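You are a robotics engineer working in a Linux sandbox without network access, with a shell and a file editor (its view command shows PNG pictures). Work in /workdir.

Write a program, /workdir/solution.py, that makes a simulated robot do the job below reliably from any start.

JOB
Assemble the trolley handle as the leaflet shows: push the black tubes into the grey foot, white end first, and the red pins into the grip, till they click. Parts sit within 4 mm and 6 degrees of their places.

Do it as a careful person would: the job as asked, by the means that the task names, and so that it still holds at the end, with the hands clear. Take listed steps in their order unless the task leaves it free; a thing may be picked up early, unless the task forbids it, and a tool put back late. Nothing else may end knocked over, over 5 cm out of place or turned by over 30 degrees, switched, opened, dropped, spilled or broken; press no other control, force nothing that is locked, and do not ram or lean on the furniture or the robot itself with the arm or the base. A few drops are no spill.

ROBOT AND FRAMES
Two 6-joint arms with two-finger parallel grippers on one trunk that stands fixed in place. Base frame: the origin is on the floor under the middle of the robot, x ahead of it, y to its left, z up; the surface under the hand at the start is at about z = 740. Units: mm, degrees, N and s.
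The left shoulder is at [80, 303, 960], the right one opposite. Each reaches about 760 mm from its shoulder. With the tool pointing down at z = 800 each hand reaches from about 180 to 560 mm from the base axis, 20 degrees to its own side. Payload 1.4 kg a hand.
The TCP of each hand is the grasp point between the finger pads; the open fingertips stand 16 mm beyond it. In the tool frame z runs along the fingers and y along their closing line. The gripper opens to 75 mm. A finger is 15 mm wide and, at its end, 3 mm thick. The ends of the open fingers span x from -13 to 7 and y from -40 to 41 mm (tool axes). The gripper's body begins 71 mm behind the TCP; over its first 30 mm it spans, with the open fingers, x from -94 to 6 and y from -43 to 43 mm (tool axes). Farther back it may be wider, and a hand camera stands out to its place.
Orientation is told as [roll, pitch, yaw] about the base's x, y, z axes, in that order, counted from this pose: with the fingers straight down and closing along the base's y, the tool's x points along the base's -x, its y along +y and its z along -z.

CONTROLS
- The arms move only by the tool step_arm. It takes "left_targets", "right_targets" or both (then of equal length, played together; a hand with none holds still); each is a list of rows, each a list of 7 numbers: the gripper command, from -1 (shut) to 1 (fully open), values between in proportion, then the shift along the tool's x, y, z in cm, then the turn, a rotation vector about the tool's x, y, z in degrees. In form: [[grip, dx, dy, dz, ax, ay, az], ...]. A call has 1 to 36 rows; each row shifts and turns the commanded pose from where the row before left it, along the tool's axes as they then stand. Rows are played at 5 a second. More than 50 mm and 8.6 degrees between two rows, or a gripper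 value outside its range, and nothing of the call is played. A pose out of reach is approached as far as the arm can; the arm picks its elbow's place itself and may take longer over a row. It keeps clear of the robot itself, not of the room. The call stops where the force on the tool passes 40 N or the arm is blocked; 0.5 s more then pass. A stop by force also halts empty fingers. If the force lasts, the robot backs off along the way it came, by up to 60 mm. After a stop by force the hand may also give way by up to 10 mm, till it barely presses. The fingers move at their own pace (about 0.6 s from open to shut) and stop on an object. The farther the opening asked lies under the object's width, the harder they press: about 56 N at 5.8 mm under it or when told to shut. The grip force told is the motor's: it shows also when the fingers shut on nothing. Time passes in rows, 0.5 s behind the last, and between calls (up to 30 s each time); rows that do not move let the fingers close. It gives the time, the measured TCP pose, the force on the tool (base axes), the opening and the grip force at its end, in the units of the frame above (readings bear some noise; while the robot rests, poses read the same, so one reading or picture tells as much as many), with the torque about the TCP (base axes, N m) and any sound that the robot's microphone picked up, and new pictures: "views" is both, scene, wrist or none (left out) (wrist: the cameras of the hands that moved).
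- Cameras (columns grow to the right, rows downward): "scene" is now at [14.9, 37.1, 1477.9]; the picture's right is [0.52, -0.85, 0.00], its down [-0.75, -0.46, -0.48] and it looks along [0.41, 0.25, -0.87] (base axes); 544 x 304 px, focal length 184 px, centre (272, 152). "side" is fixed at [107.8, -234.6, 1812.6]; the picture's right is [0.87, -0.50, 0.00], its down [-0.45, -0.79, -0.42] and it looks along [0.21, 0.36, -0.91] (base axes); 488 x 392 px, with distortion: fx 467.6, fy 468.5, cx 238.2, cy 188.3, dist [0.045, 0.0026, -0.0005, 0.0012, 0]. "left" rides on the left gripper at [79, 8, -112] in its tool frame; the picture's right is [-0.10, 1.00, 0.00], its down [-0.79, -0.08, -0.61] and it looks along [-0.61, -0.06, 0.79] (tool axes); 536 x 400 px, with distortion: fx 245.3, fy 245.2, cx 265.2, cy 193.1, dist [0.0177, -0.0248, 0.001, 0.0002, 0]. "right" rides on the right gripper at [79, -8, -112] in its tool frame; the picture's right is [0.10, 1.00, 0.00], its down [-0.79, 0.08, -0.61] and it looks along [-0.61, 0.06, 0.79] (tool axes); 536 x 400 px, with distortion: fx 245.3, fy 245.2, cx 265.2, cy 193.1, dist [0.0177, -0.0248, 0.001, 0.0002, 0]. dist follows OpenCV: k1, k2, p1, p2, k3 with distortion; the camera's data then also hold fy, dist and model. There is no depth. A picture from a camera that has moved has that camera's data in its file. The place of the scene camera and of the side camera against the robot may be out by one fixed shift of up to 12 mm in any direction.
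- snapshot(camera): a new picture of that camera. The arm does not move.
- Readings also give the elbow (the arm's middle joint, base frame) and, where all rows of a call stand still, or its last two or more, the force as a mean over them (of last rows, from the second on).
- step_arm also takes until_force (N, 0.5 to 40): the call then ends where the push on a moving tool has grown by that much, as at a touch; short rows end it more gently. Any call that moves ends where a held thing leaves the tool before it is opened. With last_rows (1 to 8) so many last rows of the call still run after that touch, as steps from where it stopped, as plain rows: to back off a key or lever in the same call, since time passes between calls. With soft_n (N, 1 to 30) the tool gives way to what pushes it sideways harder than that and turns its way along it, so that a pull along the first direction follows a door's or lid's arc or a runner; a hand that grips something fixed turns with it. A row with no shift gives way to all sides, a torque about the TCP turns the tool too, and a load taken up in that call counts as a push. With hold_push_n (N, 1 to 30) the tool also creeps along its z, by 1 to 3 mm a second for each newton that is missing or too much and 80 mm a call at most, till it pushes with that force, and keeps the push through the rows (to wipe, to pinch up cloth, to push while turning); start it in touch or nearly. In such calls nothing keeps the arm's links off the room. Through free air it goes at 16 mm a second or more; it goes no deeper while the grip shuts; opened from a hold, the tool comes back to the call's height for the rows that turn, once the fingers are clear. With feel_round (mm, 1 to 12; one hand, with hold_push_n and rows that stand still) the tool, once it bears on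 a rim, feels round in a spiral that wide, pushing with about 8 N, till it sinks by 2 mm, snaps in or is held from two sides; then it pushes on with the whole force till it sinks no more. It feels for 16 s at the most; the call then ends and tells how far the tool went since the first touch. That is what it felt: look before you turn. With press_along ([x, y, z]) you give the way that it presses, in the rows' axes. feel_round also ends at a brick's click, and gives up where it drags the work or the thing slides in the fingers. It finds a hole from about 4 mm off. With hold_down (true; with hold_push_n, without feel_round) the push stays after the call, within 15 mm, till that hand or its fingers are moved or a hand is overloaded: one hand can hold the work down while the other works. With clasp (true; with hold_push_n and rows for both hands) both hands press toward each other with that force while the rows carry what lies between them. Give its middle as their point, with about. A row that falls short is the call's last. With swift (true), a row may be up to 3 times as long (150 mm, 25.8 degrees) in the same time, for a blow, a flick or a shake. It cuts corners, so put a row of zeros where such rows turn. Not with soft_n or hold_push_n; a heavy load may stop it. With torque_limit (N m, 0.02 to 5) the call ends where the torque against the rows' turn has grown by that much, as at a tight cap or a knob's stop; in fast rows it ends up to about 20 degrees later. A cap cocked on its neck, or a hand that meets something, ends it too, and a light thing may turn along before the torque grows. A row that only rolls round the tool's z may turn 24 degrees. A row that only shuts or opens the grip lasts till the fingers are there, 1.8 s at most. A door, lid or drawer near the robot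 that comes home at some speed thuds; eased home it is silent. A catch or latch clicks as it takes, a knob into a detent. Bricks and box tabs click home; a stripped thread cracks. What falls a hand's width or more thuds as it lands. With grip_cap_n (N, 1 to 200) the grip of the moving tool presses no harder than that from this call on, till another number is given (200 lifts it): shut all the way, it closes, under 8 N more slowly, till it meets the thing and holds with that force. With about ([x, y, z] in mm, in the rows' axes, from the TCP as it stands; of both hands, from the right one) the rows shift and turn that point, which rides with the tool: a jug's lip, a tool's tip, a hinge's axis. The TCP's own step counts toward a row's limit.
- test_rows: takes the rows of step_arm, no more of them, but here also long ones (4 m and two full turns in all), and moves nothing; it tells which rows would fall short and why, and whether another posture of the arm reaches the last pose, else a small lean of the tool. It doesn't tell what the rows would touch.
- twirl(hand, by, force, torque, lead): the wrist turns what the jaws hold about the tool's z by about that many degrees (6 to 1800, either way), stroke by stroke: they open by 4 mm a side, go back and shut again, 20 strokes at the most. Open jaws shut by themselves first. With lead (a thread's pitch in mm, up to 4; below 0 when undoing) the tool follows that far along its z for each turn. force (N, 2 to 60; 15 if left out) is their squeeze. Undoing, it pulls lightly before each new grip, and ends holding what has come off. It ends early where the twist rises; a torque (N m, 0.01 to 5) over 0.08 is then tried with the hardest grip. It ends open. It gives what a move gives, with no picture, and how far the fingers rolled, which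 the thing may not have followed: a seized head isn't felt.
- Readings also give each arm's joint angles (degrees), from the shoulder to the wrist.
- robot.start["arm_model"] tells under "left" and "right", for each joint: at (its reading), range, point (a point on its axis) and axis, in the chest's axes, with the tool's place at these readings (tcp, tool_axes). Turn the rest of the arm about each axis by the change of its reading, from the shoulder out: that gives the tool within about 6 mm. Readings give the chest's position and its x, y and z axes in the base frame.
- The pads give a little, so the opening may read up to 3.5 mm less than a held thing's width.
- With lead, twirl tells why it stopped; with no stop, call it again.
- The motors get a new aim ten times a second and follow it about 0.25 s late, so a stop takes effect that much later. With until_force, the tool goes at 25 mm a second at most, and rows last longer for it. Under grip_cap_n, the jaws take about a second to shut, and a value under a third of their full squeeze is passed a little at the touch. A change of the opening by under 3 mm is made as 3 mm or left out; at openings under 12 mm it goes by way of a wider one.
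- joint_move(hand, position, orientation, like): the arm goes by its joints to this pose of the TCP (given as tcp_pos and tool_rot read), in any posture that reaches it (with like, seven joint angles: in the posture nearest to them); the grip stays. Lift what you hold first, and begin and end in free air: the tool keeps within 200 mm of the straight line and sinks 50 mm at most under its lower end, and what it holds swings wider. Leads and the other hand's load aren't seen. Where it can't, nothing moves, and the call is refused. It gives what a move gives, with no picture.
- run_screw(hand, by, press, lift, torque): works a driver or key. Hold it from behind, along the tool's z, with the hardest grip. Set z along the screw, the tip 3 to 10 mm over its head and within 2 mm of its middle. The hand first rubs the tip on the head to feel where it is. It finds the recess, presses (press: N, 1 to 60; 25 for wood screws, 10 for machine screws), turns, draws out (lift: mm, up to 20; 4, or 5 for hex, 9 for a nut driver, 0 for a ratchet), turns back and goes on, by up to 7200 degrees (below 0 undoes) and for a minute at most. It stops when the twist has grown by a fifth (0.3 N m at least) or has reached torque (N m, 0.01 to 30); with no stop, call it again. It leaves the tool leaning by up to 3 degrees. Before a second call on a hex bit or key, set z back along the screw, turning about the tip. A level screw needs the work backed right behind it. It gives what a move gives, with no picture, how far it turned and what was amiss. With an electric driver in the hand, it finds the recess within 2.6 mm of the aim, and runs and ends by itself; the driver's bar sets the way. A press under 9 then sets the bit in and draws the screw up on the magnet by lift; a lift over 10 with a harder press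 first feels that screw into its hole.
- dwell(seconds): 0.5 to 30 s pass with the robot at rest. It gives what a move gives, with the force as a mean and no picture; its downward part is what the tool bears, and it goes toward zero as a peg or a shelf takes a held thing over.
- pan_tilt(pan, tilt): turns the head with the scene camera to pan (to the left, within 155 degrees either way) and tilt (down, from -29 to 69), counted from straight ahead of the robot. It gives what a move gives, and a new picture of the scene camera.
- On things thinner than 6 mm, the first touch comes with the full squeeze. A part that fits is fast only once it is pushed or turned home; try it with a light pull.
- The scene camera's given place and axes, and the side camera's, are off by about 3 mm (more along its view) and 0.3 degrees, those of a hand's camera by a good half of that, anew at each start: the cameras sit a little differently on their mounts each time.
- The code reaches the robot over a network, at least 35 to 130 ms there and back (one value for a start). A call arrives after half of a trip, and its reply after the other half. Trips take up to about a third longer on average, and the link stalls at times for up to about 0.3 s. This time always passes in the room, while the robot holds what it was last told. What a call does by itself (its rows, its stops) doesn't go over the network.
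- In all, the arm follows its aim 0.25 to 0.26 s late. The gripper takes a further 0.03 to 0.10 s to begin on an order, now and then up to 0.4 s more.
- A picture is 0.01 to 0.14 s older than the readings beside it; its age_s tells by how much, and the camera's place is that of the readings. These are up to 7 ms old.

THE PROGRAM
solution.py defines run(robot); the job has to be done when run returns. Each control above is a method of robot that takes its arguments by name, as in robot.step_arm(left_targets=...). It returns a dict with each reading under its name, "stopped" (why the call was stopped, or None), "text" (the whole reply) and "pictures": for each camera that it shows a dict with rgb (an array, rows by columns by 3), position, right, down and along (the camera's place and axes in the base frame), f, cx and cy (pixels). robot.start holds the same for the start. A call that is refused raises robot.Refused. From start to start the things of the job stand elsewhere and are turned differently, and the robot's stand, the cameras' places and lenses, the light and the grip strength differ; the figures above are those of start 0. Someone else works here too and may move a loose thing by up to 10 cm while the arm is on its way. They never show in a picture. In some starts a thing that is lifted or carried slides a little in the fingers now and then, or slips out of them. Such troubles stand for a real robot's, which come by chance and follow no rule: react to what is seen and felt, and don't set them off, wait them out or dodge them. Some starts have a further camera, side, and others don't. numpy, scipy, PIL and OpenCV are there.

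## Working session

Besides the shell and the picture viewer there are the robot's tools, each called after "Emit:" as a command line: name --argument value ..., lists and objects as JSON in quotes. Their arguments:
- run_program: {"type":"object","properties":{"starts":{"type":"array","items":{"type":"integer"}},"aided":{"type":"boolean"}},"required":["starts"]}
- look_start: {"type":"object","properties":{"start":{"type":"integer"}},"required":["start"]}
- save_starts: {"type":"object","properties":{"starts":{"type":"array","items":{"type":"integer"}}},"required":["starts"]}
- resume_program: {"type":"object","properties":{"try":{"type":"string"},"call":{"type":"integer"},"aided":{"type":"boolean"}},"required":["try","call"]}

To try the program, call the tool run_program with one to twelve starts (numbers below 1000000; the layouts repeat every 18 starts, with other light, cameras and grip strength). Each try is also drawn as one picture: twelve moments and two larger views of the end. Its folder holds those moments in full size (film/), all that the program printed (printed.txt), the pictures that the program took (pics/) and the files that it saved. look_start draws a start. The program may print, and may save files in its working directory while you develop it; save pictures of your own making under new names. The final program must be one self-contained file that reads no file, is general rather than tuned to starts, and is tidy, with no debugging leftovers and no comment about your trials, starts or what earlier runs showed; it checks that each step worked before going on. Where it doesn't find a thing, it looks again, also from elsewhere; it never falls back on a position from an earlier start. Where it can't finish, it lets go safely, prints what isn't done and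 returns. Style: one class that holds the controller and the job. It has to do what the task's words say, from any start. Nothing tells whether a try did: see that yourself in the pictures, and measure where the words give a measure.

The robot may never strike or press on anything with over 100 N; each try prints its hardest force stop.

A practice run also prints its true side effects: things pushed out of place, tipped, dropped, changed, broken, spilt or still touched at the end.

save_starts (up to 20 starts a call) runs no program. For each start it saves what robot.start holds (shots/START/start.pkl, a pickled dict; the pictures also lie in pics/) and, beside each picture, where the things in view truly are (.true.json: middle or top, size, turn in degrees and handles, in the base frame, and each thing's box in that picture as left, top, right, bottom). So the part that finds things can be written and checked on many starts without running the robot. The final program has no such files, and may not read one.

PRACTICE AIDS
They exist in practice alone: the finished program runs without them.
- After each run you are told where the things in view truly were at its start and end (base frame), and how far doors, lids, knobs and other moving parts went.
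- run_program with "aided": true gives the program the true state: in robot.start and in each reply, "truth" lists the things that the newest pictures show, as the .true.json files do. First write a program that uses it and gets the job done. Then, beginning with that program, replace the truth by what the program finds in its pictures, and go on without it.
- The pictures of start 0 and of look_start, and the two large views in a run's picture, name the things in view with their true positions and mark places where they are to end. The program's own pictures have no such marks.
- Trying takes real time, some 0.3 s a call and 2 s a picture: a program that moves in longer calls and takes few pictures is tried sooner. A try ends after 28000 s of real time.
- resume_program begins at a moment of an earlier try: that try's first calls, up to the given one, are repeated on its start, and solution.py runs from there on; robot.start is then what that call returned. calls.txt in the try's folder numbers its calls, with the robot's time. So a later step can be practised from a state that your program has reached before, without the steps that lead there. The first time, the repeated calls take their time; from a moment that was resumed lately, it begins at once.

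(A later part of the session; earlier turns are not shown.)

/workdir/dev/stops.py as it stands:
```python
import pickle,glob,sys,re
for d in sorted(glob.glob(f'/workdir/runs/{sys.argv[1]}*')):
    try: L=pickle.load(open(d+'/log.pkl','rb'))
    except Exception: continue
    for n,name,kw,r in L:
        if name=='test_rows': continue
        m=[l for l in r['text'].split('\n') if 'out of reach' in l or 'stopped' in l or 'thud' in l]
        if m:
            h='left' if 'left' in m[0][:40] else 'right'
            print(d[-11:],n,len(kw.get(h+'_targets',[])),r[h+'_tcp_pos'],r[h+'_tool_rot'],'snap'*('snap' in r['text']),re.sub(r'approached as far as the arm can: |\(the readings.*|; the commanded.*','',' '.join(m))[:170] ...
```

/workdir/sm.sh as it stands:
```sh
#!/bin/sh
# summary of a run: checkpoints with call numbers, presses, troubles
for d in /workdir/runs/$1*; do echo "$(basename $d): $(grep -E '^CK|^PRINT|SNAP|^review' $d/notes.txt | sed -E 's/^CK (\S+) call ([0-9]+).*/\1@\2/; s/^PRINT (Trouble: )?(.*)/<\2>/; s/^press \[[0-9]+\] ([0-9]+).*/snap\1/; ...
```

Emit:
run_program --starts '[10,17,3,6]' --aided true

```text
start 10: the program ran to its end; ended at 1099 s after 2967 calls; force stops 0; side effects: none; picture: runs/035_start10/film.png
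truly, at the start (base frame, mm): handle foot middle [379.0, 319.0, 753.0], turned 10.0 degrees; guide bezel middle [391.0, 522.0, 753.0], turned 19.0 degrees; inner tube middle [304.0, 19.0, 747.0], turned -5.0 degrees; inner tube middle [176.0, -14.0, 747.0], turned 2.0 degrees; hand grip middle [437.0, -21.0, 753.0], turned 20.0 degrees; outer tube middle [183.0, 254.0, 749.0], turned -9.0 degrees; outer tube middle [255.0, 330.0, 749.0], turned 3.0 degrees; lock pin middle [459.0, -223.0, 748.0], turned -142.0 degrees; lock pin middle [233.0, -139.0, 748.0], turned -55.0 degrees; pin block middle [228.0, -265.0, 750.0], turned -90.0 degrees; leaflet middle [657.0, 147.0, 873.0], turned -79.0 degrees
truly, at the end (base frame, mm): handle foot middle [373.0, 333.0, 753.0], turned 6.0 degrees; guide bezel middle [395.0, 116.0, 753.0], turned 6.0 degrees; inner tube middle [322.0, 189.0, 753.0], turned 6.0 degrees; inner tube middle [176.0, -14.0, 747.0], turned 2.0 degrees; hand grip middle [458.0, -296.0, 753.0], turned -85.0 degrees; outer tube middle [319.0, 220.0, 753.0], turned 6.0 degrees; outer tube middle [449.0, 233.0, 753.0], turned 6.0 degrees; lock pin middle [459.0, -223.0, 748.0], turned -142.0 degrees; lock pin middle [233.0, -139.0, 748.0], turned -55.0 degrees; pin block middle [228.0, -265.0, 750.0], turned -90.0 degrees
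Trouble: the bezel has moved
Trouble: cannot get the inner 2 into the right hand
Trouble: cannot get the inner 2 into the right hand
Trouble: cannot get the inner 2 into the right hand
Trouble: cannot get the inner 2 into the right hand
Trouble: cannot get the inner 2 into the right hand
Trouble: cannot get the inner 2 into the right hand
Trouble: cannot get the inner 2 into the right hand
Trouble: cannot get the inner 2 into the right hand
EXC Trouble('cannot get the inner 2 into the right hand') drive:2006 > body:2042 > attempt:1903 > fit_next:1922 > join:1873 > enter:1829 > fetch:1640

start 17: the program ran to its end; ended at 1483 s after 999 calls; force stops 0; side effects: th pin0 is still touched; picture: runs/035_start17/film.png
truly, at the start (base frame, mm): handle foot middle [687.0, 54.0, 753.0], turned -26.0 degrees; guide bezel middle [781.0, 163.0, 753.0], turned -68.0 degrees; inner tube middle [247.0, -85.0, 747.0], turned -38.0 degrees; inner tube middle [332.0, -188.0, 747.0], turned -59.0 degrees; hand grip middle [278.0, -545.0, 753.0], turned -36.0 degrees; outer tube middle [513.0, 173.0, 749.0], turned -51.0 degrees; outer tube middle [602.0, 176.0, 749.0], turned -45.0 degrees; lock pin middle [538.0, -194.0, 748.0], turned 140.0 degrees; lock pin middle [416.0, -220.0, 748.0], turned -164.0 degrees; leaflet middle [728.0, -265.0, 873.0], turned -140.0 degrees
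truly, at the end (base frame, mm): handle foot middle [420.0, 9.0, 753.0], turned -9.0 degrees; guide bezel middle [386.0, -206.0, 753.0], turned -9.0 degrees; inner tube middle [335.0, -117.0, 753.0], turned -9.0 degrees; inner tube middle [463.0, -137.0, 753.0], turned -9.0 degrees; hand grip middle [376.0, -271.0, 753.0], turned -99.0 degrees; outer tube middle [339.0, -87.0, 753.0], turned -9.0 degrees; outer tube middle [468.0, -107.0, 753.0], turned -9.0 degrees; lock pin middle [421.0, -112.0, 797.0], turned 84.0 degrees; lock pin middle [396.0, -586.0, 746.0], turned 118.0 degrees; leaflet middle [728.0, -265.0, 873.0], turned -140.0 degrees
Trouble: no way to take the bezel
Trouble: no free way for the right hand
Trouble: no free way for the right hand
Trouble: no free way for the right hand
Trouble: no free way for the right hand
Trouble: no free way for the right hand
Trouble: no free way for the right hand
Trouble: no free way for the right hand
Trouble: no free way for the right hand
EXC Trouble('no free way for the right hand') drive:2006 > body:2042 > attempt:1903 > fit_next:1922 > join:1873 > enter_pin:1857 > travel:1193

start 3: the program ran to its end; ended at 1165 s after 717 calls; force stops 0; side effects: none; picture: runs/035_start3/film.png
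truly, at the start (base frame, mm): handle foot middle [507.0, 272.0, 753.0], turned 3.0 degrees; guide bezel middle [515.0, 407.0, 753.0], turned -31.0 degrees; inner tube middle [300.0, -167.0, 747.0], turned 6.0 degrees; inner tube middle [480.0, -142.0, 747.0], turned -14.0 degrees; hand grip middle [687.0, -431.0, 753.0], turned 56.0 degrees; outer tube middle [280.0, 231.0, 749.0], turned -6.0 degrees; outer tube middle [344.0, 164.0, 749.0], turned -2.0 degrees; lock pin middle [481.0, -322.0, 748.0], turned -113.0 degrees; lock pin middle [613.0, -303.0, 748.0], turned 116.0 degrees; pin block middle [328.0, -365.0, 750.0], turned -90.0 degrees
truly, at the end (base frame, mm): handle foot middle [494.0, 248.0, 753.0], turned -4.0 degrees; guide bezel middle [479.0, 30.0, 753.0], turned -4.0 degrees; inner tube middle [550.0, 107.0, 753.0], turned -4.0 degrees; inner tube middle [420.0, 116.0, 753.0], turned -4.0 degrees; hand grip middle [475.0, -34.0, 753.0], turned -94.0 degrees; outer tube middle [552.0, 137.0, 753.0], turned -4.0 degrees; outer tube middle [422.0, 146.0, 753.0], turned -4.0 degrees; lock pin middle [412.0, -4.0, 760.0], turned -45.0 degrees; lock pin middle [542.0, -13.0, 760.0], turned -113.0 degrees; pin block middle [328.0, -365.0, 750.0], turned -90.0 degrees
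DONE

start 6: the program ran to its end; ended at 1224 s after 724 calls; force stops 1, the hardest at 40 N; side effects: none; picture: runs/035_start6/film.png
truly, at the start (base frame, mm): handle foot middle [555.0, 182.0, 753.0], turned -3.0 degrees; guide bezel middle [596.0, 364.0, 753.0], turned -12.0 degrees; inner tube middle [344.0, -136.0, 747.0], turned 2.0 degrees; inner tube middle [403.0, -100.0, 747.0], turned -5.0 degrees; hand grip middle [533.0, -121.0, 753.0], turned 138.0 degrees; outer tube middle [331.0, 193.0, 749.0], turned -1.0 degrees; outer tube middle [387.0, 228.0, 749.0], turned 6.0 degrees; lock pin middle [481.0, -277.0, 748.0], turned -103.0 degrees; lock pin middle [341.0, -335.0, 748.0], turned 11.0 degrees; pin block middle [378.0, -415.0, 750.0], turned -90.0 degrees
truly, at the end (base frame, mm): handle foot middle [483.0, 210.0, 753.0], turned 2.0 degrees; guide bezel middle [491.0, -9.0, 753.0], turned 2.0 degrees; inner tube middle [423.0, 71.0, 753.0], turned 2.0 degrees; inner tube middle [553.0, 75.0, 753.0], turned 2.0 degrees; hand grip middle [494.0, -72.0, 753.0], turned -88.0 degrees; outer tube middle [422.0, 101.0, 753.0], turned 2.0 degrees; outer tube middle [552.0, 105.0, 753.0], turned 2.0 degrees; lock pin middle [558.0, -45.0, 760.0], turned -45.0 degrees; lock pin middle [428.0, -49.0, 760.0], turned -78.0 degrees; pin block middle [378.0, -415.0, 750.0], turned -90.0 degrees
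Trouble: stopped in row 1 (right hand): the force on the tool passed its limit at 40 N (the readings are from after the stop); the commanded pose is now the measured one
Trouble: no way to stand the pin 1 in its hole
DONE
```

```bash
cd /workdir && ./sm.sh 035 | cut -c1-620; python3 dev/stops.py 035; grep -v -E '^(shove|     true|press)' runs/035_start17/notes.txt | tail -48 | cut -c1-200 | head -36; grep -n -B12 -A3 'force on the' runs/035_start6/notes.txt | cut -c1-200
```

```text
035_start10: survey@47 foot@138 snap27 0outer@440 snap23 1outer@590 <the bezel has moved> rbe0.6 2bezel@674 rin1.1 3inner@738 <cannot get the inner 2 into the right hand> <cannot get the inner 2 into the right hand> <cannot get the inner 2 into the right hand> <cannot get the inner 2 into the right hand> <cannot get the inner 2 into the right hand> <cannot get the inner 2 into the right hand> <cannot get the inner 2 into the right hand> <cannot get the inner 2 into the right hand> <EXC Trouble('cannot get the inner 2 into the right hand') drive:2006 > body:2042 > attempt:1903 > fit_next:1922 > join:1873 > enter:1
035_start17: survey@108 foot@196 snap23 0outer@307 snap23 1outer@397 <no way to take the bezel> rbe-0.2 2bezel@563 rin0.0 3inner@668 rin0.3 4inner@732 rgr-0.3 5grip@816 <no free way for the right hand> <no free way for the right hand> <no free way for the right hand> <no free way for the right hand> <no free way for the right hand> <no free way for the right hand> <no free way for the right hand> <no free way for the right hand> <EXC Trouble('no free way for the right hand') drive:2006 > body:2042 > attempt:1903 > fit_next:1922 > join:1873 > enter_pin:1857 > travel:1193> end@999 
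035_start3: survey@39 foot@59 snap23 0outer@134 snap23 1outer@254 rbe1.4 2bezel@319 rin1.1 3inner@384 rin0.9 4inner@445 rgr-0.8 5grip@518 snap18 6pin@618 snap18 7pin@703 rbe0.4 rgr-1.3 rpi-0.0 rpi-1.3 inspect@715 <DONE> end@717 
035_start6: survey@39 foot@77 snap18 0outer@150 snap23 1outer@266 rbe1.8 2bezel@330 rin1.5 3inner@389 rin0.5 4inner@453 rgr-1.0 5grip@512 snap18 6pin@602 <stopped in row 1 (right hand): the force on the tool passed its limit at 40 N (the readings are from after the stop); the commanded pose is now the m <no way to stand the pin 1 in its hole> snap13 7pin@710 rbe0.7 rgr-1.2 rpi-0.2 rpi-0.6 inspect@722 <DONE> end@724 
/035_start6 632 2 [370.3, -329.9, 760.3] [0.7, -49.1, 20.6]  stopped in row 1 (right hand): the force on the tool passed its limit at 40 N 
[860 1300s] fetch pin 2
[860 1300s] grasp right pin 2
PRINT Trouble: no free way for the right hand
[873 1316s] recover
[881 1326s] release right
[885 1332s] search
[885 1332s] join pin 2 65.0
[885 1332s] fetch pin 2
[885 1332s] grasp right pin 2
PRINT Trouble: no free way for the right hand
[898 1348s] recover
[904 1356s] release right
[908 1362s] search
[908 1362s] join pin 2 65.0
[908 1362s] fetch pin 2
[908 1362s] grasp right pin 2
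PRINT Trouble: no free way for the right hand
[918 1374s] recover
[924 1383s] release right
[928 1388s] search
[928 1388s] join pin 2 65.0
[928 1388s] fetch pin 2
[928 1388s] grasp right pin 2
PRINT Trouble: no free way for the right hand
[937 1400s] recover
[943 1409s] release right
[947 1415s] search
[947 1415s] join pin 2 65.0
[947 1415s] fetch pin 2
[947 1415s] grasp right pin 2
PRINT Trouble: no free way for the right hand
[958 1429s] recover
[964 1437s] release right
[968 1443s] search
[968 1443s] join pin 2 65.0
[968 1443s] fetch pin 2
182-     true [  67.1 -257.5   16. ] yaw -44.0 2.0 z [753.0, 785.0] [740.0, 766.0] est [  65.7 -256.7   16.4] sd [0.55, 0.64, 0.54, 1.8, 0.58, 1.82]
183-[564 964s] release right
184-[569 974s] snap_home pin 2 65.0
185-press [586] 13 skew [ 0. -0.] stroke 9.2 tips [-0.2  0.6  0.3] 
186-press [600] 18 skew [ 0.2 -0.4] stroke 5.6 tips [ 0.   1.  -0.5] SNAP
187-CK 6pin call 602 t 1024.4
188-[602 1024s] join pin 1 -65.0
189-[602 1024s] fetch pin 1
190-[602 1024s] shift_part right pin 1
191-[602 1024s] grasp right pin 1
192-[617 1054s] release right
193-[621 1060s] grasp right pin 1
194:PRINT Trouble: stopped in row 1 (right hand): the force on the tool passed its limit at 40 N (the readings are from after the stop); the commanded pose is now the measured one
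195-[632 1077s] recover
196-[632 1077s] release right
197-[635 1082s] set_command right
```

View /workdir/runs/035_start17/film.png

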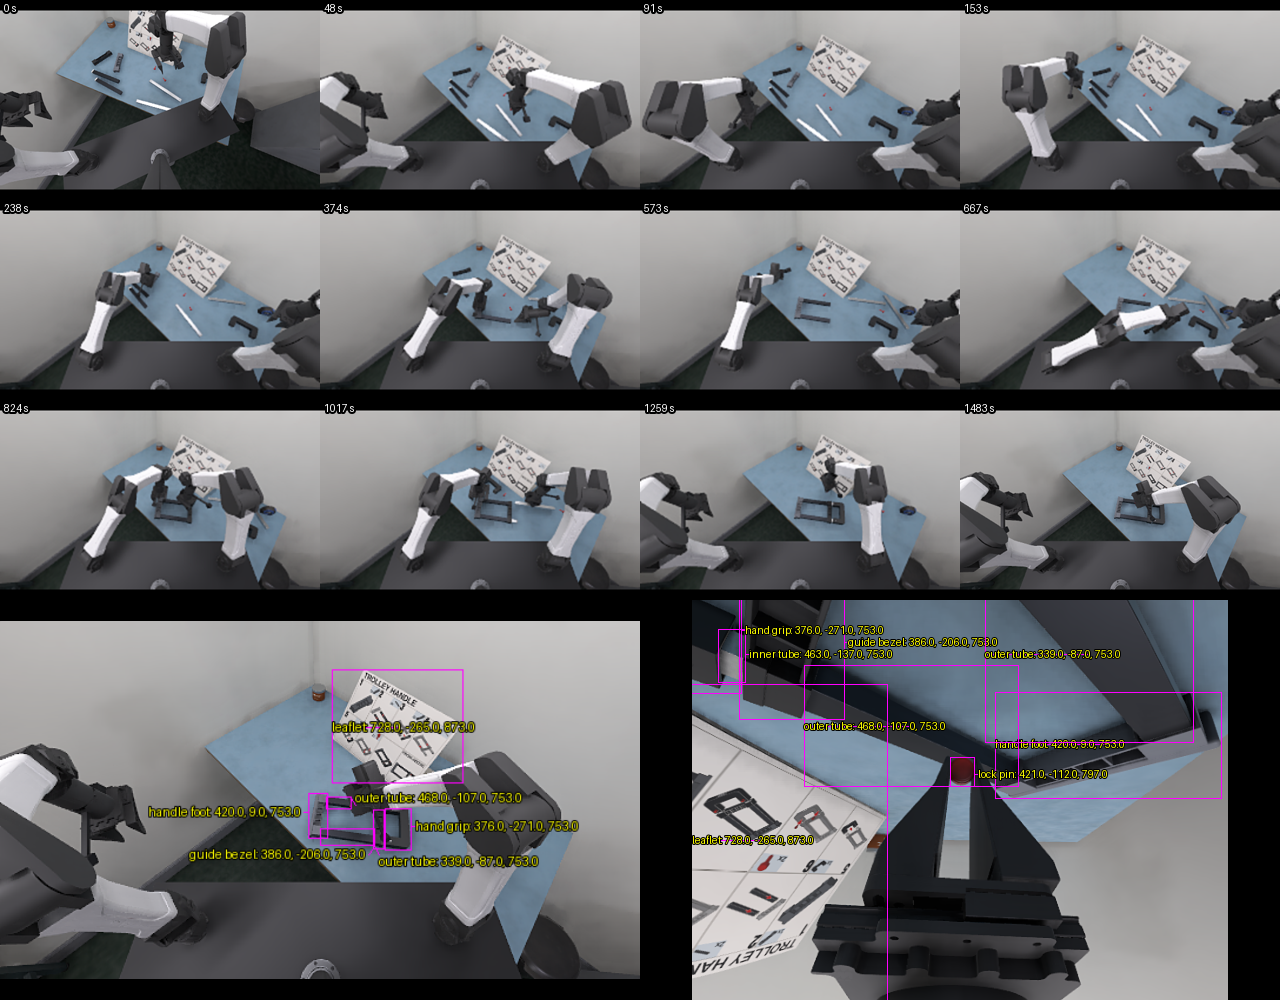

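```bash
cd /workdir && wc -l src/*.py && cat mk.sh && cat src/a_geo.py src/d_state.py
```

```text
   178 src/a_geo.py
   167 src/b_shapes.py
   291 src/c_vision.py
   203 src/d_state.py
   192 src/e_see.py
   172 src/f_move.py
   352 src/g_plan.py
   337 src/h_job.py
    56 src/i_run.py
  1948 total
#!/bin/sh
cd /workdir && cat src/*.py dev/harness.py ${1:-tmp/main.py} > solution.py && python3 -c "
ns={}; exec(compile(open('solution.py').read(),'solution.py','exec'),ns); ns['run']; print('ok')"
"""Two-handed assembly of the trolley handle.

Lengths are in mm, angles in degrees, forces in N. Poses are 4 x 4 transforms; a twist is a shift and a rotation vector.
"""
from bisect import insort
from itertools import islice, product
from types import SimpleNamespace as NS

import cv2
import numpy as np
from scipy.spatial import ConvexHull
from scipy.spatial.transform import Rotation

TABLE = 740.0
HANDS = ('left', 'right')
SIDE = {'left': 1.0, 'right': -1.0}
OTHER = {'left': 'right', 'right': 'left'}
DOWN = np.diag([-1.0, 1.0, -1.0, 1.0])


# ---------------------------------------------------------------- geometry

def shift(x=0.0, y=0.0, z=0.0):
    T = np.eye(4)
    T[:3, 3] = x, y, z
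    return T


def turn(axis, degrees):
    c, s = np.cos(np.radians(degrees)), np.sin(np.radians(degrees))
    i, j = {'x': (1, 2), 'y': (2, 0), 'z': (0, 1)}[axis]
    T = np.eye(4)
    T[i, i] = T[j, j] = c
    T[i, j], T[j, i] = -s, s
    return T


def inv(T):
    out = np.eye(4)
    out[:3, :3] = T[:3, :3].T
    out[:3, 3] = -T[:3, :3].T @ T[:3, 3]
    return out


def apply(T, points):
    return np.asarray(points, float) @ T[:3, :3].T + T[:3, 3]


def from_twist(v):
    T = shift(*v[:3])
    T[:3, :3] = cv2.Rodrigues(np.radians(np.asarray(v[3:], float)))[0]
    return T


def to_twist(T):
    return np.r_[T[:3, 3], np.degrees(Rotation.from_matrix(T[:3, :3]).as_rotvec())]


def adjoint(T):
    """Carries a twist of the frame at T over to the frame that T is given in."""
    A = np.zeros((6, 6))
    A[:3, :3] = A[3:, 3:] = T[:3, :3]
    A[:3, 3:] = np.radians(np.cross(T[:3, 3], T[:3, :3].T).T)
    return A


def flat(x, y, z, yaw):
    return shift(x, y, z) @ turn('z', yaw)


def yaw_of(T):
    return np.degrees(np.arctan2(-T[0, 1], T[1, 1]))


def wrap(angle, period=360.0):
    return (angle + period / 2) % period - period / 2


def pointing(x, y, z, yaw=0.0, tilt=0.0):
    """A tool pose with the fingers down, turned by yaw and then tipped forward by tilt."""
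    return flat(x, y, z, yaw) @ turn('y', -tilt) @ DOWN


# ---------------------------------------------------------------- arms

JOINT_LOW = np.array([-100.0, -60.0, 22.0, -83.0, 8.0, -112.0])
JOINT_HIGH = np.array([100.0, 112.0, 169.0, 83.0, 172.0, 112.0])
JOINT_SPRING = np.radians([80.0, 80.0, 80.0, 10.0, 10.0, 10.0])
LINK_MASSES = ((1, (0, 0, 130), 1.3), (2, (-55, 0, 120), 1.0), (3, (0, 0, 40), 0.45), (4, (0, 0, 0), 0.35), (5, (0, 0, 70), 0.7))


def arm_base(hand):
    return shift(60, 300 * SIDE[hand], 959.65)


def joint_frames(hand, q):
    """Frames behind each of the six joints, then that of the TCP."""
    s = SIDE[hand]
    steps = (arm_base(hand) @ turn('z', -s * q[0]), shift(20.1, 0, 0) @ turn('y', q[1]),
             shift(0, 0, 264) @ turn('y', q[2]), shift(-60, 0, 244.9) @ turn('y', q[3]),
             shift(0, 0, 73.6) @ turn('x', -s * (q[4] - 90)), turn('z', -s * q[5]), shift(44.05, 0, 166.5))
    frames = [steps[0]]
    for step in steps[1:]:
        frames.append(frames[-1] @ step)
    return frames


def forward(hand, q):
    return joint_frames(hand, q)[-1]


def jacobian(hand, frames):
    """Base-frame shift of the TCP and turn of the tool for one radian of each joint."""
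    s = SIDE[hand]
    axes = np.array([f[:3, k] * g for f, k, g in zip(frames, (2, 1, 1, 1, 0, 2), (-s, 1, 1, 1, -s, -s))])
    levers = frames[-1][:3, 3] - np.array([f[:3, 3] for f in frames[:6]])
    return np.vstack([np.cross(axes, levers).T, axes.T])


def wrench(T, point, force):
    """A force at a point, as force and torque about the origin of T."""
    return np.r_[force, np.cross(point - T[:3, 3], force)]


def own_weight(hand, frames):
    """What the arm's weight puts on each joint, in N m."""
    J = jacobian(hand, frames)
    return sum(wrench(frames[-1], apply(frames[k], middle), (0, 0, -9.81 * mass)) @ J * (np.arange(6) <= k)
               for k, middle, mass in LINK_MASSES) / 1000


def inverse(hand, T):
    """Joint angles for one or many TCP poses; where a pose is too far off, the elbow comes out straight."""
    s = SIDE[hand]
    x, y, z = np.moveaxis(T[..., :3, 3] - T[..., :3, :3] @ (44.05, 0, 166.5) - arm_base(hand)[:3, 3], -1, 0)
    swing = np.arctan2(y, x)
    outward = np.cos(swing) * T[..., 0, 2] + np.sin(swing) * T[..., 1, 2]
    side = [np.cos(swing) * T[..., 1, k] - np.sin(swing) * T[..., 0, k] for k in range(3)]
    pitch, lean, roll = np.arctan2(outward, T[..., 2, 2]) % (2 * np.pi), -np.arcsin(np.clip(side[2], -1, 1)), np.arctan2(side[0], side[1])
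    r, z = np.hypot(x, y) - 20.1 - 73.6 * np.sin(pitch), z - 73.6 * np.cos(pitch)
    fore, crook = np.hypot(60, 244.9), np.arctan2(60, 244.9)
    bend = np.arccos(np.clip((r * r + z * z - 264 ** 2 - fore ** 2) / (2 * 264 * fore), -1, 1))
    upper = np.arctan2(r, z) - np.arctan2(fore * np.sin(bend), 264 + fore * np.cos(bend))
    return np.degrees(np.stack([-s * swing, upper, bend + crook, pitch - upper - bend - crook, np.pi / 2 - s * lean, -s * roll], -1))


def spare_of(q):
    """The degrees left to the nearest joint limit (negative: out of reach)."""
    return np.minimum(q - JOINT_LOW, JOINT_HIGH - q).min(-1)


def ready_pose(hand, z):
    return pointing(360, 280 * SIDE[hand], z, 0, 10)


def drawn_in(hand, T):
    """A tool pose moved toward the shoulder as far as needed to leave the arm well bent."""
    way = (apply(T, (-44, 0, -240)) - arm_base(hand)[:3, 3])[:2]
    return shift(*way * min(420 / np.linalg.norm(way) - 1, 0)) @ T


def glide(hand, A, B, pace=28.0):
    """Tool poses from A to B that start and end gently, at about `pace` mm a row, with the wrist turning the way it can."""
    ends = []
    for T in (A, B):
        angles = Rotation.from_matrix((T @ DOWN)[:3, :3]).as_euler('ZYX', degrees=True)
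        swing = -SIDE[hand] * inverse(hand, T)[0]
        ends.append(np.r_[T[:3, 3], swing + wrap(angles[0] - swing), angles[1:]])
    change = ends[1] - ends[0]
    count = int(max(np.linalg.norm(change[:3]), 5.6 * np.linalg.norm(change[3:])) / pace) + 2
    shares = (1 - np.cos(np.pi * np.arange(1, count + 1) / count)) / 2
    return [flat(*v[:4]) @ turn('y', v[4]) @ turn('x', v[5]) @ DOWN for v in ends[0] + shares[:, None] * change]


def read_pose(reply, hand):
    T = shift(*reply[hand + '_tcp_pos'])
    T[:3, :3] = Rotation.from_euler('xyz', reply[hand + '_tool_rot'], degrees=True).as_matrix()
    return T @ DOWN


# ---------------------------------------------------------------- the controller and the job

PARTS = ('foot', 'outer 1', 'outer 2', 'bezel', 'inner 1', 'inner 2', 'grip', 'pin 1', 'pin 2')
THINGS = PARTS + ('block',)
ROW_UNITS = np.array([10, 10, 10, 1, 1, 1])
JOINT_FRICTION = np.array([0.17, 0.2, 0.33, 0.23, 0.32, 0.24])
FRICTION_BY_LOAD = np.array([0, 0.057, 0, 0, 0, 0])
DROOP_BY_LOAD = np.array([0, 0.014, 0, 0, 0, 0])
MOST_BIAS = np.array([0.3, 0.6, 0.8, 0.6, 0.4, 0.4])
JOINT_SAG = np.array([0.0, -0.35, 0.6, 0.0, 0.0, 0.0])
JOINT_GIVE = np.array([0.05, 0.06, 0.06, 0.6, 0.5, 0.5])
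JOINT_PLAY = np.array([0.06, 0.06, 0.06, 0.12, 0.12, 0.12])
FREE = 1e3
HOVER = 60.0
NEAR_BODY = 335.0
NARROW = 50.0
PARKED = dict(left=(260, 470, 950, 25, 10), right=(225, -545, 960, -42, 20))
WEIGHT = 0.7
HOLD_DOWN = 16.0

# Where a part can be gripped: x, y, the jaws' turn in the part's frame, and the width between the pads.
PLACES = dict(foot=[(x, 2.85, 0, 34.3) for x in (0, -15, 15, -30, 30)] + [(x, 0, 0, 40) for x in (-SOCKET, SOCKET)],
              bezel=[(x, -2.25, 0, 25.5) for x in (0, -15, 15, -30, 30)] + [(x, 0, 0, 30) for x in (-SOCKET, SOCKET)],
              grip=[(0, -25.6, 0, 32.8)] + [(x, 10, 90, 30.8) for x in (-SOCKET, SOCKET)],
              outer=[(0, y, 90, 26) for y in range(-90, 91, 30)],
              inner=[(0, y, 90, 21) for y in range(-120, 121, 30)],
              pin=[(0, -10.75, 90, 15), (0, 0, 0, 31)])

# Where a part has a flat top to put the fingertips on.
TOPS = dict.fromkeys(('foot', 'bezel', 'grip'), [(-SOCKET, 0), (SOCKET, 0)])
TOPS.update(outer=[(0, y) for y in (-95, 0, 95)], inner=[(0, y) for y in (-105, 0, 105)], pin=[])

# For each kind of part: the y of its seat in the foot's frame, and how far it slides from the first touch to there.
SEATS = dict(outer=(-107.2, 27.8), bezel=(-218.1, 19.1), inner=(-137.2, 230.9), grip=(-282.2, 29.0), pin=(-257.7, 22.5))
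STEPS = (('outer', -SOCKET), ('outer', SOCKET), ('bezel', 0), ('inner', -SOCKET), ('inner', SOCKET), ('grip', 0), ('pin', SOCKET), ('pin', -SOCKET))


class Trouble(Exception):
    """A step did not come out as planned."""


def friction(load):
    """How far each joint trails its command under a load, in degrees."""
    return JOINT_FRICTION + FRICTION_BY_LOAD * np.abs(load)


def pin_seat(x, gap, spin):
    """A pin that stands in the grip's frame, a gap over its place."""
    return flat(x, 24.5, 6 + gap, spin) @ turn('x', -90)


def kind_of(name):
    return name.split()[0]


class Assembler:
    """Keeps one estimate of both arms' errors and of every part's pose, and builds the handle with it."""

    def __init__(self, robot):
        self.robot = robot
        self.reply = robot.start
        self.shapes = part_shapes()
        self.frames, self.P = {}, np.zeros((0, 0))
        self.command = {hand: read_pose(robot.start, hand) for hand in HANDS}
        self.grip = dict.fromkeys(HANDS, 1.0)
        self.views = {}
        self.mat = self.table = self.surveyed = np.zeros(GRID.shape[:2], np.uint8)
        self.walls, self.failed_grasps = [], []
        self.fixtures, self.site, self.snapped, self.troubled = None, None, False, False
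        self.finger_skin = skin(finger_solids(0.1), 6)
        self.arm_skin = [(k, skin([solid], 22)) for k, solid in LOWER_ARM + [(6, solid) for solid in PALM]]
        for hand in HANDS:
            self.add_frame(hand + ' base', None, arm_base(hand) @ from_twist([7, 0, -1, 0, -0.9, 0]), [11, 7, 4, 0.3, 0.4, 0.3])
            arm = self.add_frame(hand, hand + ' base', np.eye(4), np.r_[0.5, 0.5, 0.5, 3, 2, 3, 0.5 * JOINT_GIVE, JOINT_PLAY])
            arm.errors, arm.q = np.r_[JOINT_SAG, JOINT_GIVE, np.zeros(6)], inverse(hand, self.command[hand])
            arm.aim, arm.heading, arm.bias, arm.burden, arm.adrift = arm.q, np.zeros(6), np.zeros(6), None, False
            self.add_frame(hand + ' eye', hand, None, [1.5, 1.5, 1.5, 0.25, 0.25, 0.25])
        for name in THINGS:
            thing = self.add_frame(name, None, None, np.zeros(6))
            thing.shape, thing.seen, thing.missed, thing.facing = self.shapes[kind_of(name)], -1.0, -1.0, 0.0
            thing.line, thing.spin, thing.home = None, 0.0, False
        self.take(robot.start)

    # ---- the estimate: a tree of frames with one covariance over all their errors

    def add_frame(self, name, parent, T, sigma):
        size, count = len(self.P), len(sigma)
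        self.P = np.pad(self.P, (0, count))
        self.P[size:, size:] = np.diag(np.square(sigma))
        self.frames[name] = NS(parent=parent, T=T, slot=np.arange(size, size + count), rates=np.eye(6))
        return self.frames[name]

    def pose(self, name, within=None):
        T = np.eye(4)
        while name:
            T, name = self.frames[name].T @ T, self.frames[name].parent
        return inv(self.pose(within)) @ T if within else T

    def rates(self, name, within=None):
        """How the frame's own twist, as seen from another frame, depends on all errors."""
        J, T, link = np.zeros((6, len(self.P))), np.eye(4), name
        while link:
            frame = self.frames[link]
            J[:, frame.slot] = adjoint(inv(T)) @ frame.rates
            T, link = frame.T @ T, frame.parent
        return J - adjoint(self.pose(within, name)) @ self.rates(within) if within else J

    def spread(self, name, within=None):
        J = self.rates(name, within)
        return J @ self.P @ J.T

    def fuse(self, J, information, pull):
        gain = self.P @ J.T @ np.linalg.inv(np.eye(len(J)) + information @ J @ self.P @ J.T)
        step = gain @ pull
        self.P = self.P - gain @ information @ J @ self.P
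        self.P = (self.P + self.P.T) / 2
        for name, frame in self.frames.items():
            if name in HANDS:
                frame.errors = frame.errors + step[frame.slot]
                self.pose_arm(name)
            elif frame.T is not None:
                frame.T = frame.T @ from_twist(step[frame.slot])

    def constrain(self, name, within, T, sigma):
        information = np.diag(1 / np.square(sigma, dtype=float))
        self.fuse(self.rates(name, within), information, information @ to_twist(inv(self.pose(name, within)) @ T))

    def loosen(self, name, sigma, about=np.eye(4)):
        slot, J = self.frames[name].slot, adjoint(about)
        self.P[np.ix_(slot, slot)] += J @ np.diag(np.square(sigma)) @ J.T

    def slacken(self, name, slide, pivot):
        """Allow for a held part's sliding and pivoting between the pads."""
        self.loosen(name, [slide, 0.1, slide, 0.1, pivot, 0.1], inv(self.frames[name].T) @ shift(0, 0, 10))

    def attach(self, name, parent):
        """Let a thing ride with another frame from now on."""
        frame, change = self.frames[name], np.eye(len(self.P))
        change[frame.slot] = self.rates(name, parent)
        frame.T, frame.parent = self.pose(name, parent), parent
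        self.P = change @ self.P @ change.T

    def put(self, name, parent, T, sigma):
        """Forget where a thing was and set it anew."""
        frame = self.frames[name]
        frame.T, frame.parent = T, parent
        self.P[frame.slot] = self.P[:, frame.slot] = 0
        self.loosen(name, sigma)

    def lay(self, name, T, shift_sigma, turn_sigma):
        """Set a thing on the table. A pin may lie on its head alone or tipped onto its nose."""
        T = flat(T[0, 3], T[1, 3], TABLE + self.frames[name].shape.rest, yaw_of(T))
        self.put(name, None, T, [shift_sigma, shift_sigma, 0.15, 0.1, 0.2, turn_sigma])
        if kind_of(name) == 'pin':
            self.loosen(name, [0, 0, 0.2, 7, 0, 0], shift(0, -9, 0))

    def pose_arm(self, hand):
        arm = self.frames[hand]
        offset, give, play = arm.errors.reshape(3, 6)
        arm.true_q = arm.q + offset + give * arm.load + play
        frames = joint_frames(hand, arm.true_q)
        J, back = jacobian(hand, frames), frames[-1][:3, :3].T
        J = np.vstack([np.radians(back @ J[:3]), back @ J[3:]])
        arm.T, arm.rates = inv(arm_base(hand)) @ frames[-1], np.hstack([J, J * arm.load, J])

    def take(self, reply):
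        """Bring the estimate up to a reply of the robot."""
        self.reply = reply
        for hand in HANDS:
            arm, read = self.frames[hand], read_pose(reply, hand)
            q = inverse(hand, read)
            kept = np.exp(-np.linalg.norm(q - arm.q) / 20)
            play = arm.slot[12:]
            arm.errors[12:] *= kept
            self.P[play] *= kept
            self.P[:, play] *= kept
            self.P[play, play] += (1 - kept ** 2) * JOINT_PLAY ** 2
            arm.q, arm.lead, arm.width = q, inverse(hand, self.command[hand]) - q, reply[hand + '_gripper_width']
            weight = own_weight(hand, joint_frames(hand, q))
            band = friction(weight) + 0.15
            arm.load = weight - JOINT_SPRING * (arm.lead - np.clip(arm.lead, -band, band))
            self.pose_arm(hand)
            if self.frames[hand + ' eye'].T is None and hand in reply['pictures']:
                self.frames[hand + ' eye'].T = inv(read) @ make_view(reply['pictures'][hand]).pose

    def known(self):
        return [name for name in THINGS if self.frames[self.root(name)].T is not None]

    def root(self, name):
        while self.frames[name].parent in THINGS:
            name = self.frames[name].parent
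        return name

    def members(self, name):
        return [other for other in self.known() if self.root(other) == self.root(name)]

    def holder(self, name):
        return self.frames[self.root(name)].parent

    def loose(self, name):
        return self.frames[name].parent is None and all(self.frames[other].parent != name for other in THINGS)
```

```bash
cd /workdir && cat src/f_move.py
```

```text
    # ---- moving

    def true_joints(self, hand, T):
        return inverse(hand, arm_base(hand) @ inv(self.pose(hand + ' base')) @ T)

    def joints_for(self, hand, T, push):
        """The joint readings that put a hand truly at T, how far beyond them the soft joints must be told to go for a push, and their friction."""
        arm, q = self.frames[hand], self.true_joints(hand, T)
        frames = joint_frames(hand, q)
        offset, give, play = arm.errors.reshape(3, 6)
        if arm.burden is not None:
            push = push + wrench(T, apply(T, arm.burden), (0, 0, WEIGHT))
        torque = push @ jacobian(hand, frames) / 1000
        load = own_weight(hand, frames) - torque
        error = offset + give * load + play * np.exp(-np.linalg.norm(q - arm.true_q) / 20)
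        return q - error, torque / JOINT_SPRING - DROOP_BY_LOAD * load, friction(load)

    def row(self, hand, A, B):
        return [self.grip[hand], *np.round(to_twist(inv(A) @ B) / ROW_UNITS, 2).tolist()]

    def send(self, paths):
        """Play paths of commanded joint angles, one for each hand that moves."""
        rows, last = {hand: [] for hand in paths}, dict(self.command)
        for i in range(max(map(len, paths.values()))):
            ends = {hand: (inverse(hand, last[hand]), path[min(i, len(path) - 1)]) for hand, path in paths.items()}
            steps = np.array([to_twist(inv(last[hand]) @ forward(hand, goal)) for hand, (_, goal) in ends.items()])
            count = int((np.linalg.norm(steps.reshape(-1, 2, 3), axis=2) / (46, 8)).max()) + 1
            for hand, (start, goal) in ends.items():
                for share in np.arange(1, count + 1) / count:
                    rows[hand].append(self.row(hand, last[hand], forward(hand, start + share * (goal - start))))
                    last[hand] = last[hand] @ from_twist(rows[hand][-1][1:] * ROW_UNITS)
        total = len(next(iter(rows.values())))
        for batch in np.array_split(np.arange(total), (total + 35) // 36):
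            self.step({hand: [rows[hand][i] for i in batch] for hand in paths})

    def call(self, control, **arguments):
        try:
            return getattr(self.robot, control)(**arguments)
        except self.robot.Refused as why:
            raise Trouble(why) from None

    def step(self, rows, views='none'):
        reply = self.call('step_arm', **{hand + '_targets': rows[hand] for hand in rows}, views=views)
        self.snapped |= 'snap' in reply['text']
        why = reply['stopped'] or ('out of reach' in reply['text'] and 'out of reach')
        for hand in rows:
            for row in rows[hand]:
                self.command[hand] = self.command[hand] @ from_twist(row[1:] * ROW_UNITS)
            if why:
                arm, self.command[hand] = self.frames[hand], read_pose(reply, hand)
                arm.aim, arm.heading, arm.bias, arm.adrift = inverse(hand, self.command[hand]), np.zeros(6), np.zeros(6), True
        self.take(reply)
        if why:
            raise Trouble(why)

    def set_command(self, hand):
        """After a stop the commanded pose is known only roughly; a joint move on the spot sets it anew."""
        here = self.reply
        self.frames[hand].adrift = False
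        reply = self.call('joint_move', hand=hand, position=here[hand + '_tcp_pos'], orientation=here[hand + '_tool_rot'], like=here[hand + '_joint angles'])
        self.command[hand] = read_pose(here, hand)
        self.take(reply)

    def commands(self, hand, poses, pushes=None):
        """The joint commands that lead a hand through true poses, ahead of the joints' friction, and the state that they leave it in."""
        arm, path = self.frames[hand], []
        aim, heading, bias = arm.q, arm.heading, arm.bias
        for T, push in zip(poses, np.zeros((len(poses), 6)) if pushes is None else pushes):
            goal, lead, drag = self.joints_for(hand, T, push)
            aim, heading, bias = goal, np.clip(heading + (goal - aim) / 0.15, -1, 1), bias * np.exp(-np.linalg.norm(goal - aim) / 80)
            path.append(np.clip(goal + lead + bias + heading * drag, JOINT_LOW - (3, 3, 0, 3, 3, 3), JOINT_HIGH + 3))
        return path, (aim, heading, bias)

    def follow(self, ways, pushes=None):
        """Lead hands through true poses; pushes lists the wrench to exert at each pose."""
        paths = {}
        for hand, poses in ways.items():
            arm = self.frames[hand]
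            paths[hand], (arm.aim, arm.heading, arm.bias) = self.commands(hand, poses, (pushes or {}).get(hand))
        self.send(paths)

    def settle(self, hand, T, point=(0, 0, 10), tolerance=1.3):
        """Correct in free air till a point that rides with the tool is where it would be with the tool at T."""
        arm = self.frames[hand]
        for _ in range(4):
            if np.linalg.norm(apply(self.pose(hand), point) - apply(T, point)) < tolerance:
                break
            short = arm.aim - arm.q
            arm.bias = np.clip(arm.bias + short * np.where(short * arm.heading > 0, 0.7, 0.3), -MOST_BIAS, MOST_BIAS)
            self.follow({hand: [T, T]})

    def move(self, hand, T, pace=10.0):
        self.follow({hand: glide(hand, self.pose(hand), T, pace) + [T]})

    def set_jaws(self, hand, width):
        self.grip[hand] = float(np.clip(width / 37.5 - 1, -1, 1))
        self.step({hand: [[self.grip[hand]] + [0.0] * 6] * 2})

    def look(self, hand, first=()):
        self.step({hand: [[self.grip[hand]] + [0.0] * 6]}, views='wrist')
        return self.study(hand, first)

    # ---- keeping clear

    def load_of(self, hand):
        return [name for name in self.known() if self.holder(name) == hand]

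    def surroundings(self, hand=None, but=()):
        """All that an arm has to keep clear of; without a hand, the other arm is taken to be out of the way."""
        things = [apply(self.pose(name), solid) for name in self.known() if name not in but for solid in self.frames[name].shape.bulk.solids]
        rest = [BASE_PLATE] + self.walls + (self.fixtures or [])
        if hand:
            other = self.frames[OTHER[hand]]
            rest += [apply(self.pose(OTHER[hand]), solid) for solid in finger_solids(other.width) + PALM]
            rest += [apply(self.pose(OTHER[hand] + ' base') @ inv(arm_base(OTHER[hand])), solid) for solid in arm_solids(OTHER[hand], other.true_q)]
        return faces_of(things + rest, [0] * len(things) + [6] * len(rest))

    def spare(self, hand, T):
        q = self.true_joints(hand, T)
        return np.minimum(spare_of(q - self.frames[hand].errors[:6] - JOINT_GIVE * (0, 8, 5, 0, 0, 0)), q[..., 2] - JOINT_LOW[2])

    def fingers(self, T, width):
        return apply(T, self.finger_skin + np.sign(self.finger_skin) * (0, width / 2, 0))

    def room(self, hand, T, width, world, cargo=np.zeros((0, 3))):
        """The least clearance of a hand at T and of the points that it carries; negative where it would touch."""
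        frames = joint_frames(hand, self.true_joints(hand, T))
        base = T @ inv(frames[-1])
        body = np.vstack([apply(base @ frames[k], points) for k, points in self.arm_skin])
        near = np.vstack([self.fingers(T, width), apply(T, cargo)])
        return min(distance_to(world, near).min(), distance_to(world, body).min() - 3, body[:, 2].min() - TABLE - 4)

    def allowed(self, hand, poses):
        """Whether the robot would lead a hand through these poses without stopping short of its own body."""
        path = self.commands(hand, poses)[0][::-(len(poses) // 35 + 1)][::-1]
        way = [self.command[hand]] + [forward(hand, q) for q in path]
        return 'short' not in self.call('test_rows', **{hand + '_targets': [self.row(hand, A, B) for A, B in zip(way, way[1:])]})['text']

    def way_to(self, hand, T):
        """Legs of tool poses that lead to T over whatever lies between, or none."""
        load, start = self.load_of(hand), self.pose(hand)
        cargo = np.vstack([np.zeros((0, 3))] + [apply(self.pose(name, hand), self.frames[name].shape.skin) for name in load])
        world, width = self.surroundings(hand, load), self.frames[hand].width
        room = min(12, *(self.room(hand, end, width, world, cargo) for end in (start, T))) - 1
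        spare = min(0, *(self.spare(hand, end) for end in (start, T))) - 1
        ends = [shift(max(NEAR_BODY - P[0, 3], 0)) @ drawn_in(hand, P) for P in (start, T)]
        for lift in (0, 30, 70, 140, 220):
            for via in ([start, T], ends, [start, *ends, T], [start, ends[0], ready_pose(hand, 0), ends[1], T], [ends[0], ready_pose(hand, 0), ends[1]]):
                top = min(start[2, 3], T[2, 3]) + lift
                stops = [start] + [shift(0, 0, max(top - P[2, 3], 0)) @ P for P in via] + [T]
                legs = [glide(hand, A, B) for A, B in zip(stops, stops[1:]) if np.abs(A - B).max() > 1e-3] or [[T]]
                poses = sum(legs, [])
                if (self.spare(hand, np.array(poses)).min() > spare and all(self.room(hand, P, width, world, cargo) > room for P in poses)
                        and self.allowed(hand, poses)):
                    return [poses] if len(poses) < 34 else legs
        return []

    def travel(self, hand, T, way=None):
        way = way or self.way_to(hand, T)
        if not way:
            raise Trouble('no free way for the %s hand' % hand)
        for leg in way:
            self.follow({hand: leg + [leg[-1]]})

    def park(self, hand):
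        if np.linalg.norm(self.pose(hand)[:3, 3] - PARKED[hand][:3]) > 50:
            self.travel(hand, pointing(*PARKED[hand]))

    def make_way(self, hand):
        if not self.load_of(OTHER[hand]):
            self.park(OTHER[hand])
```

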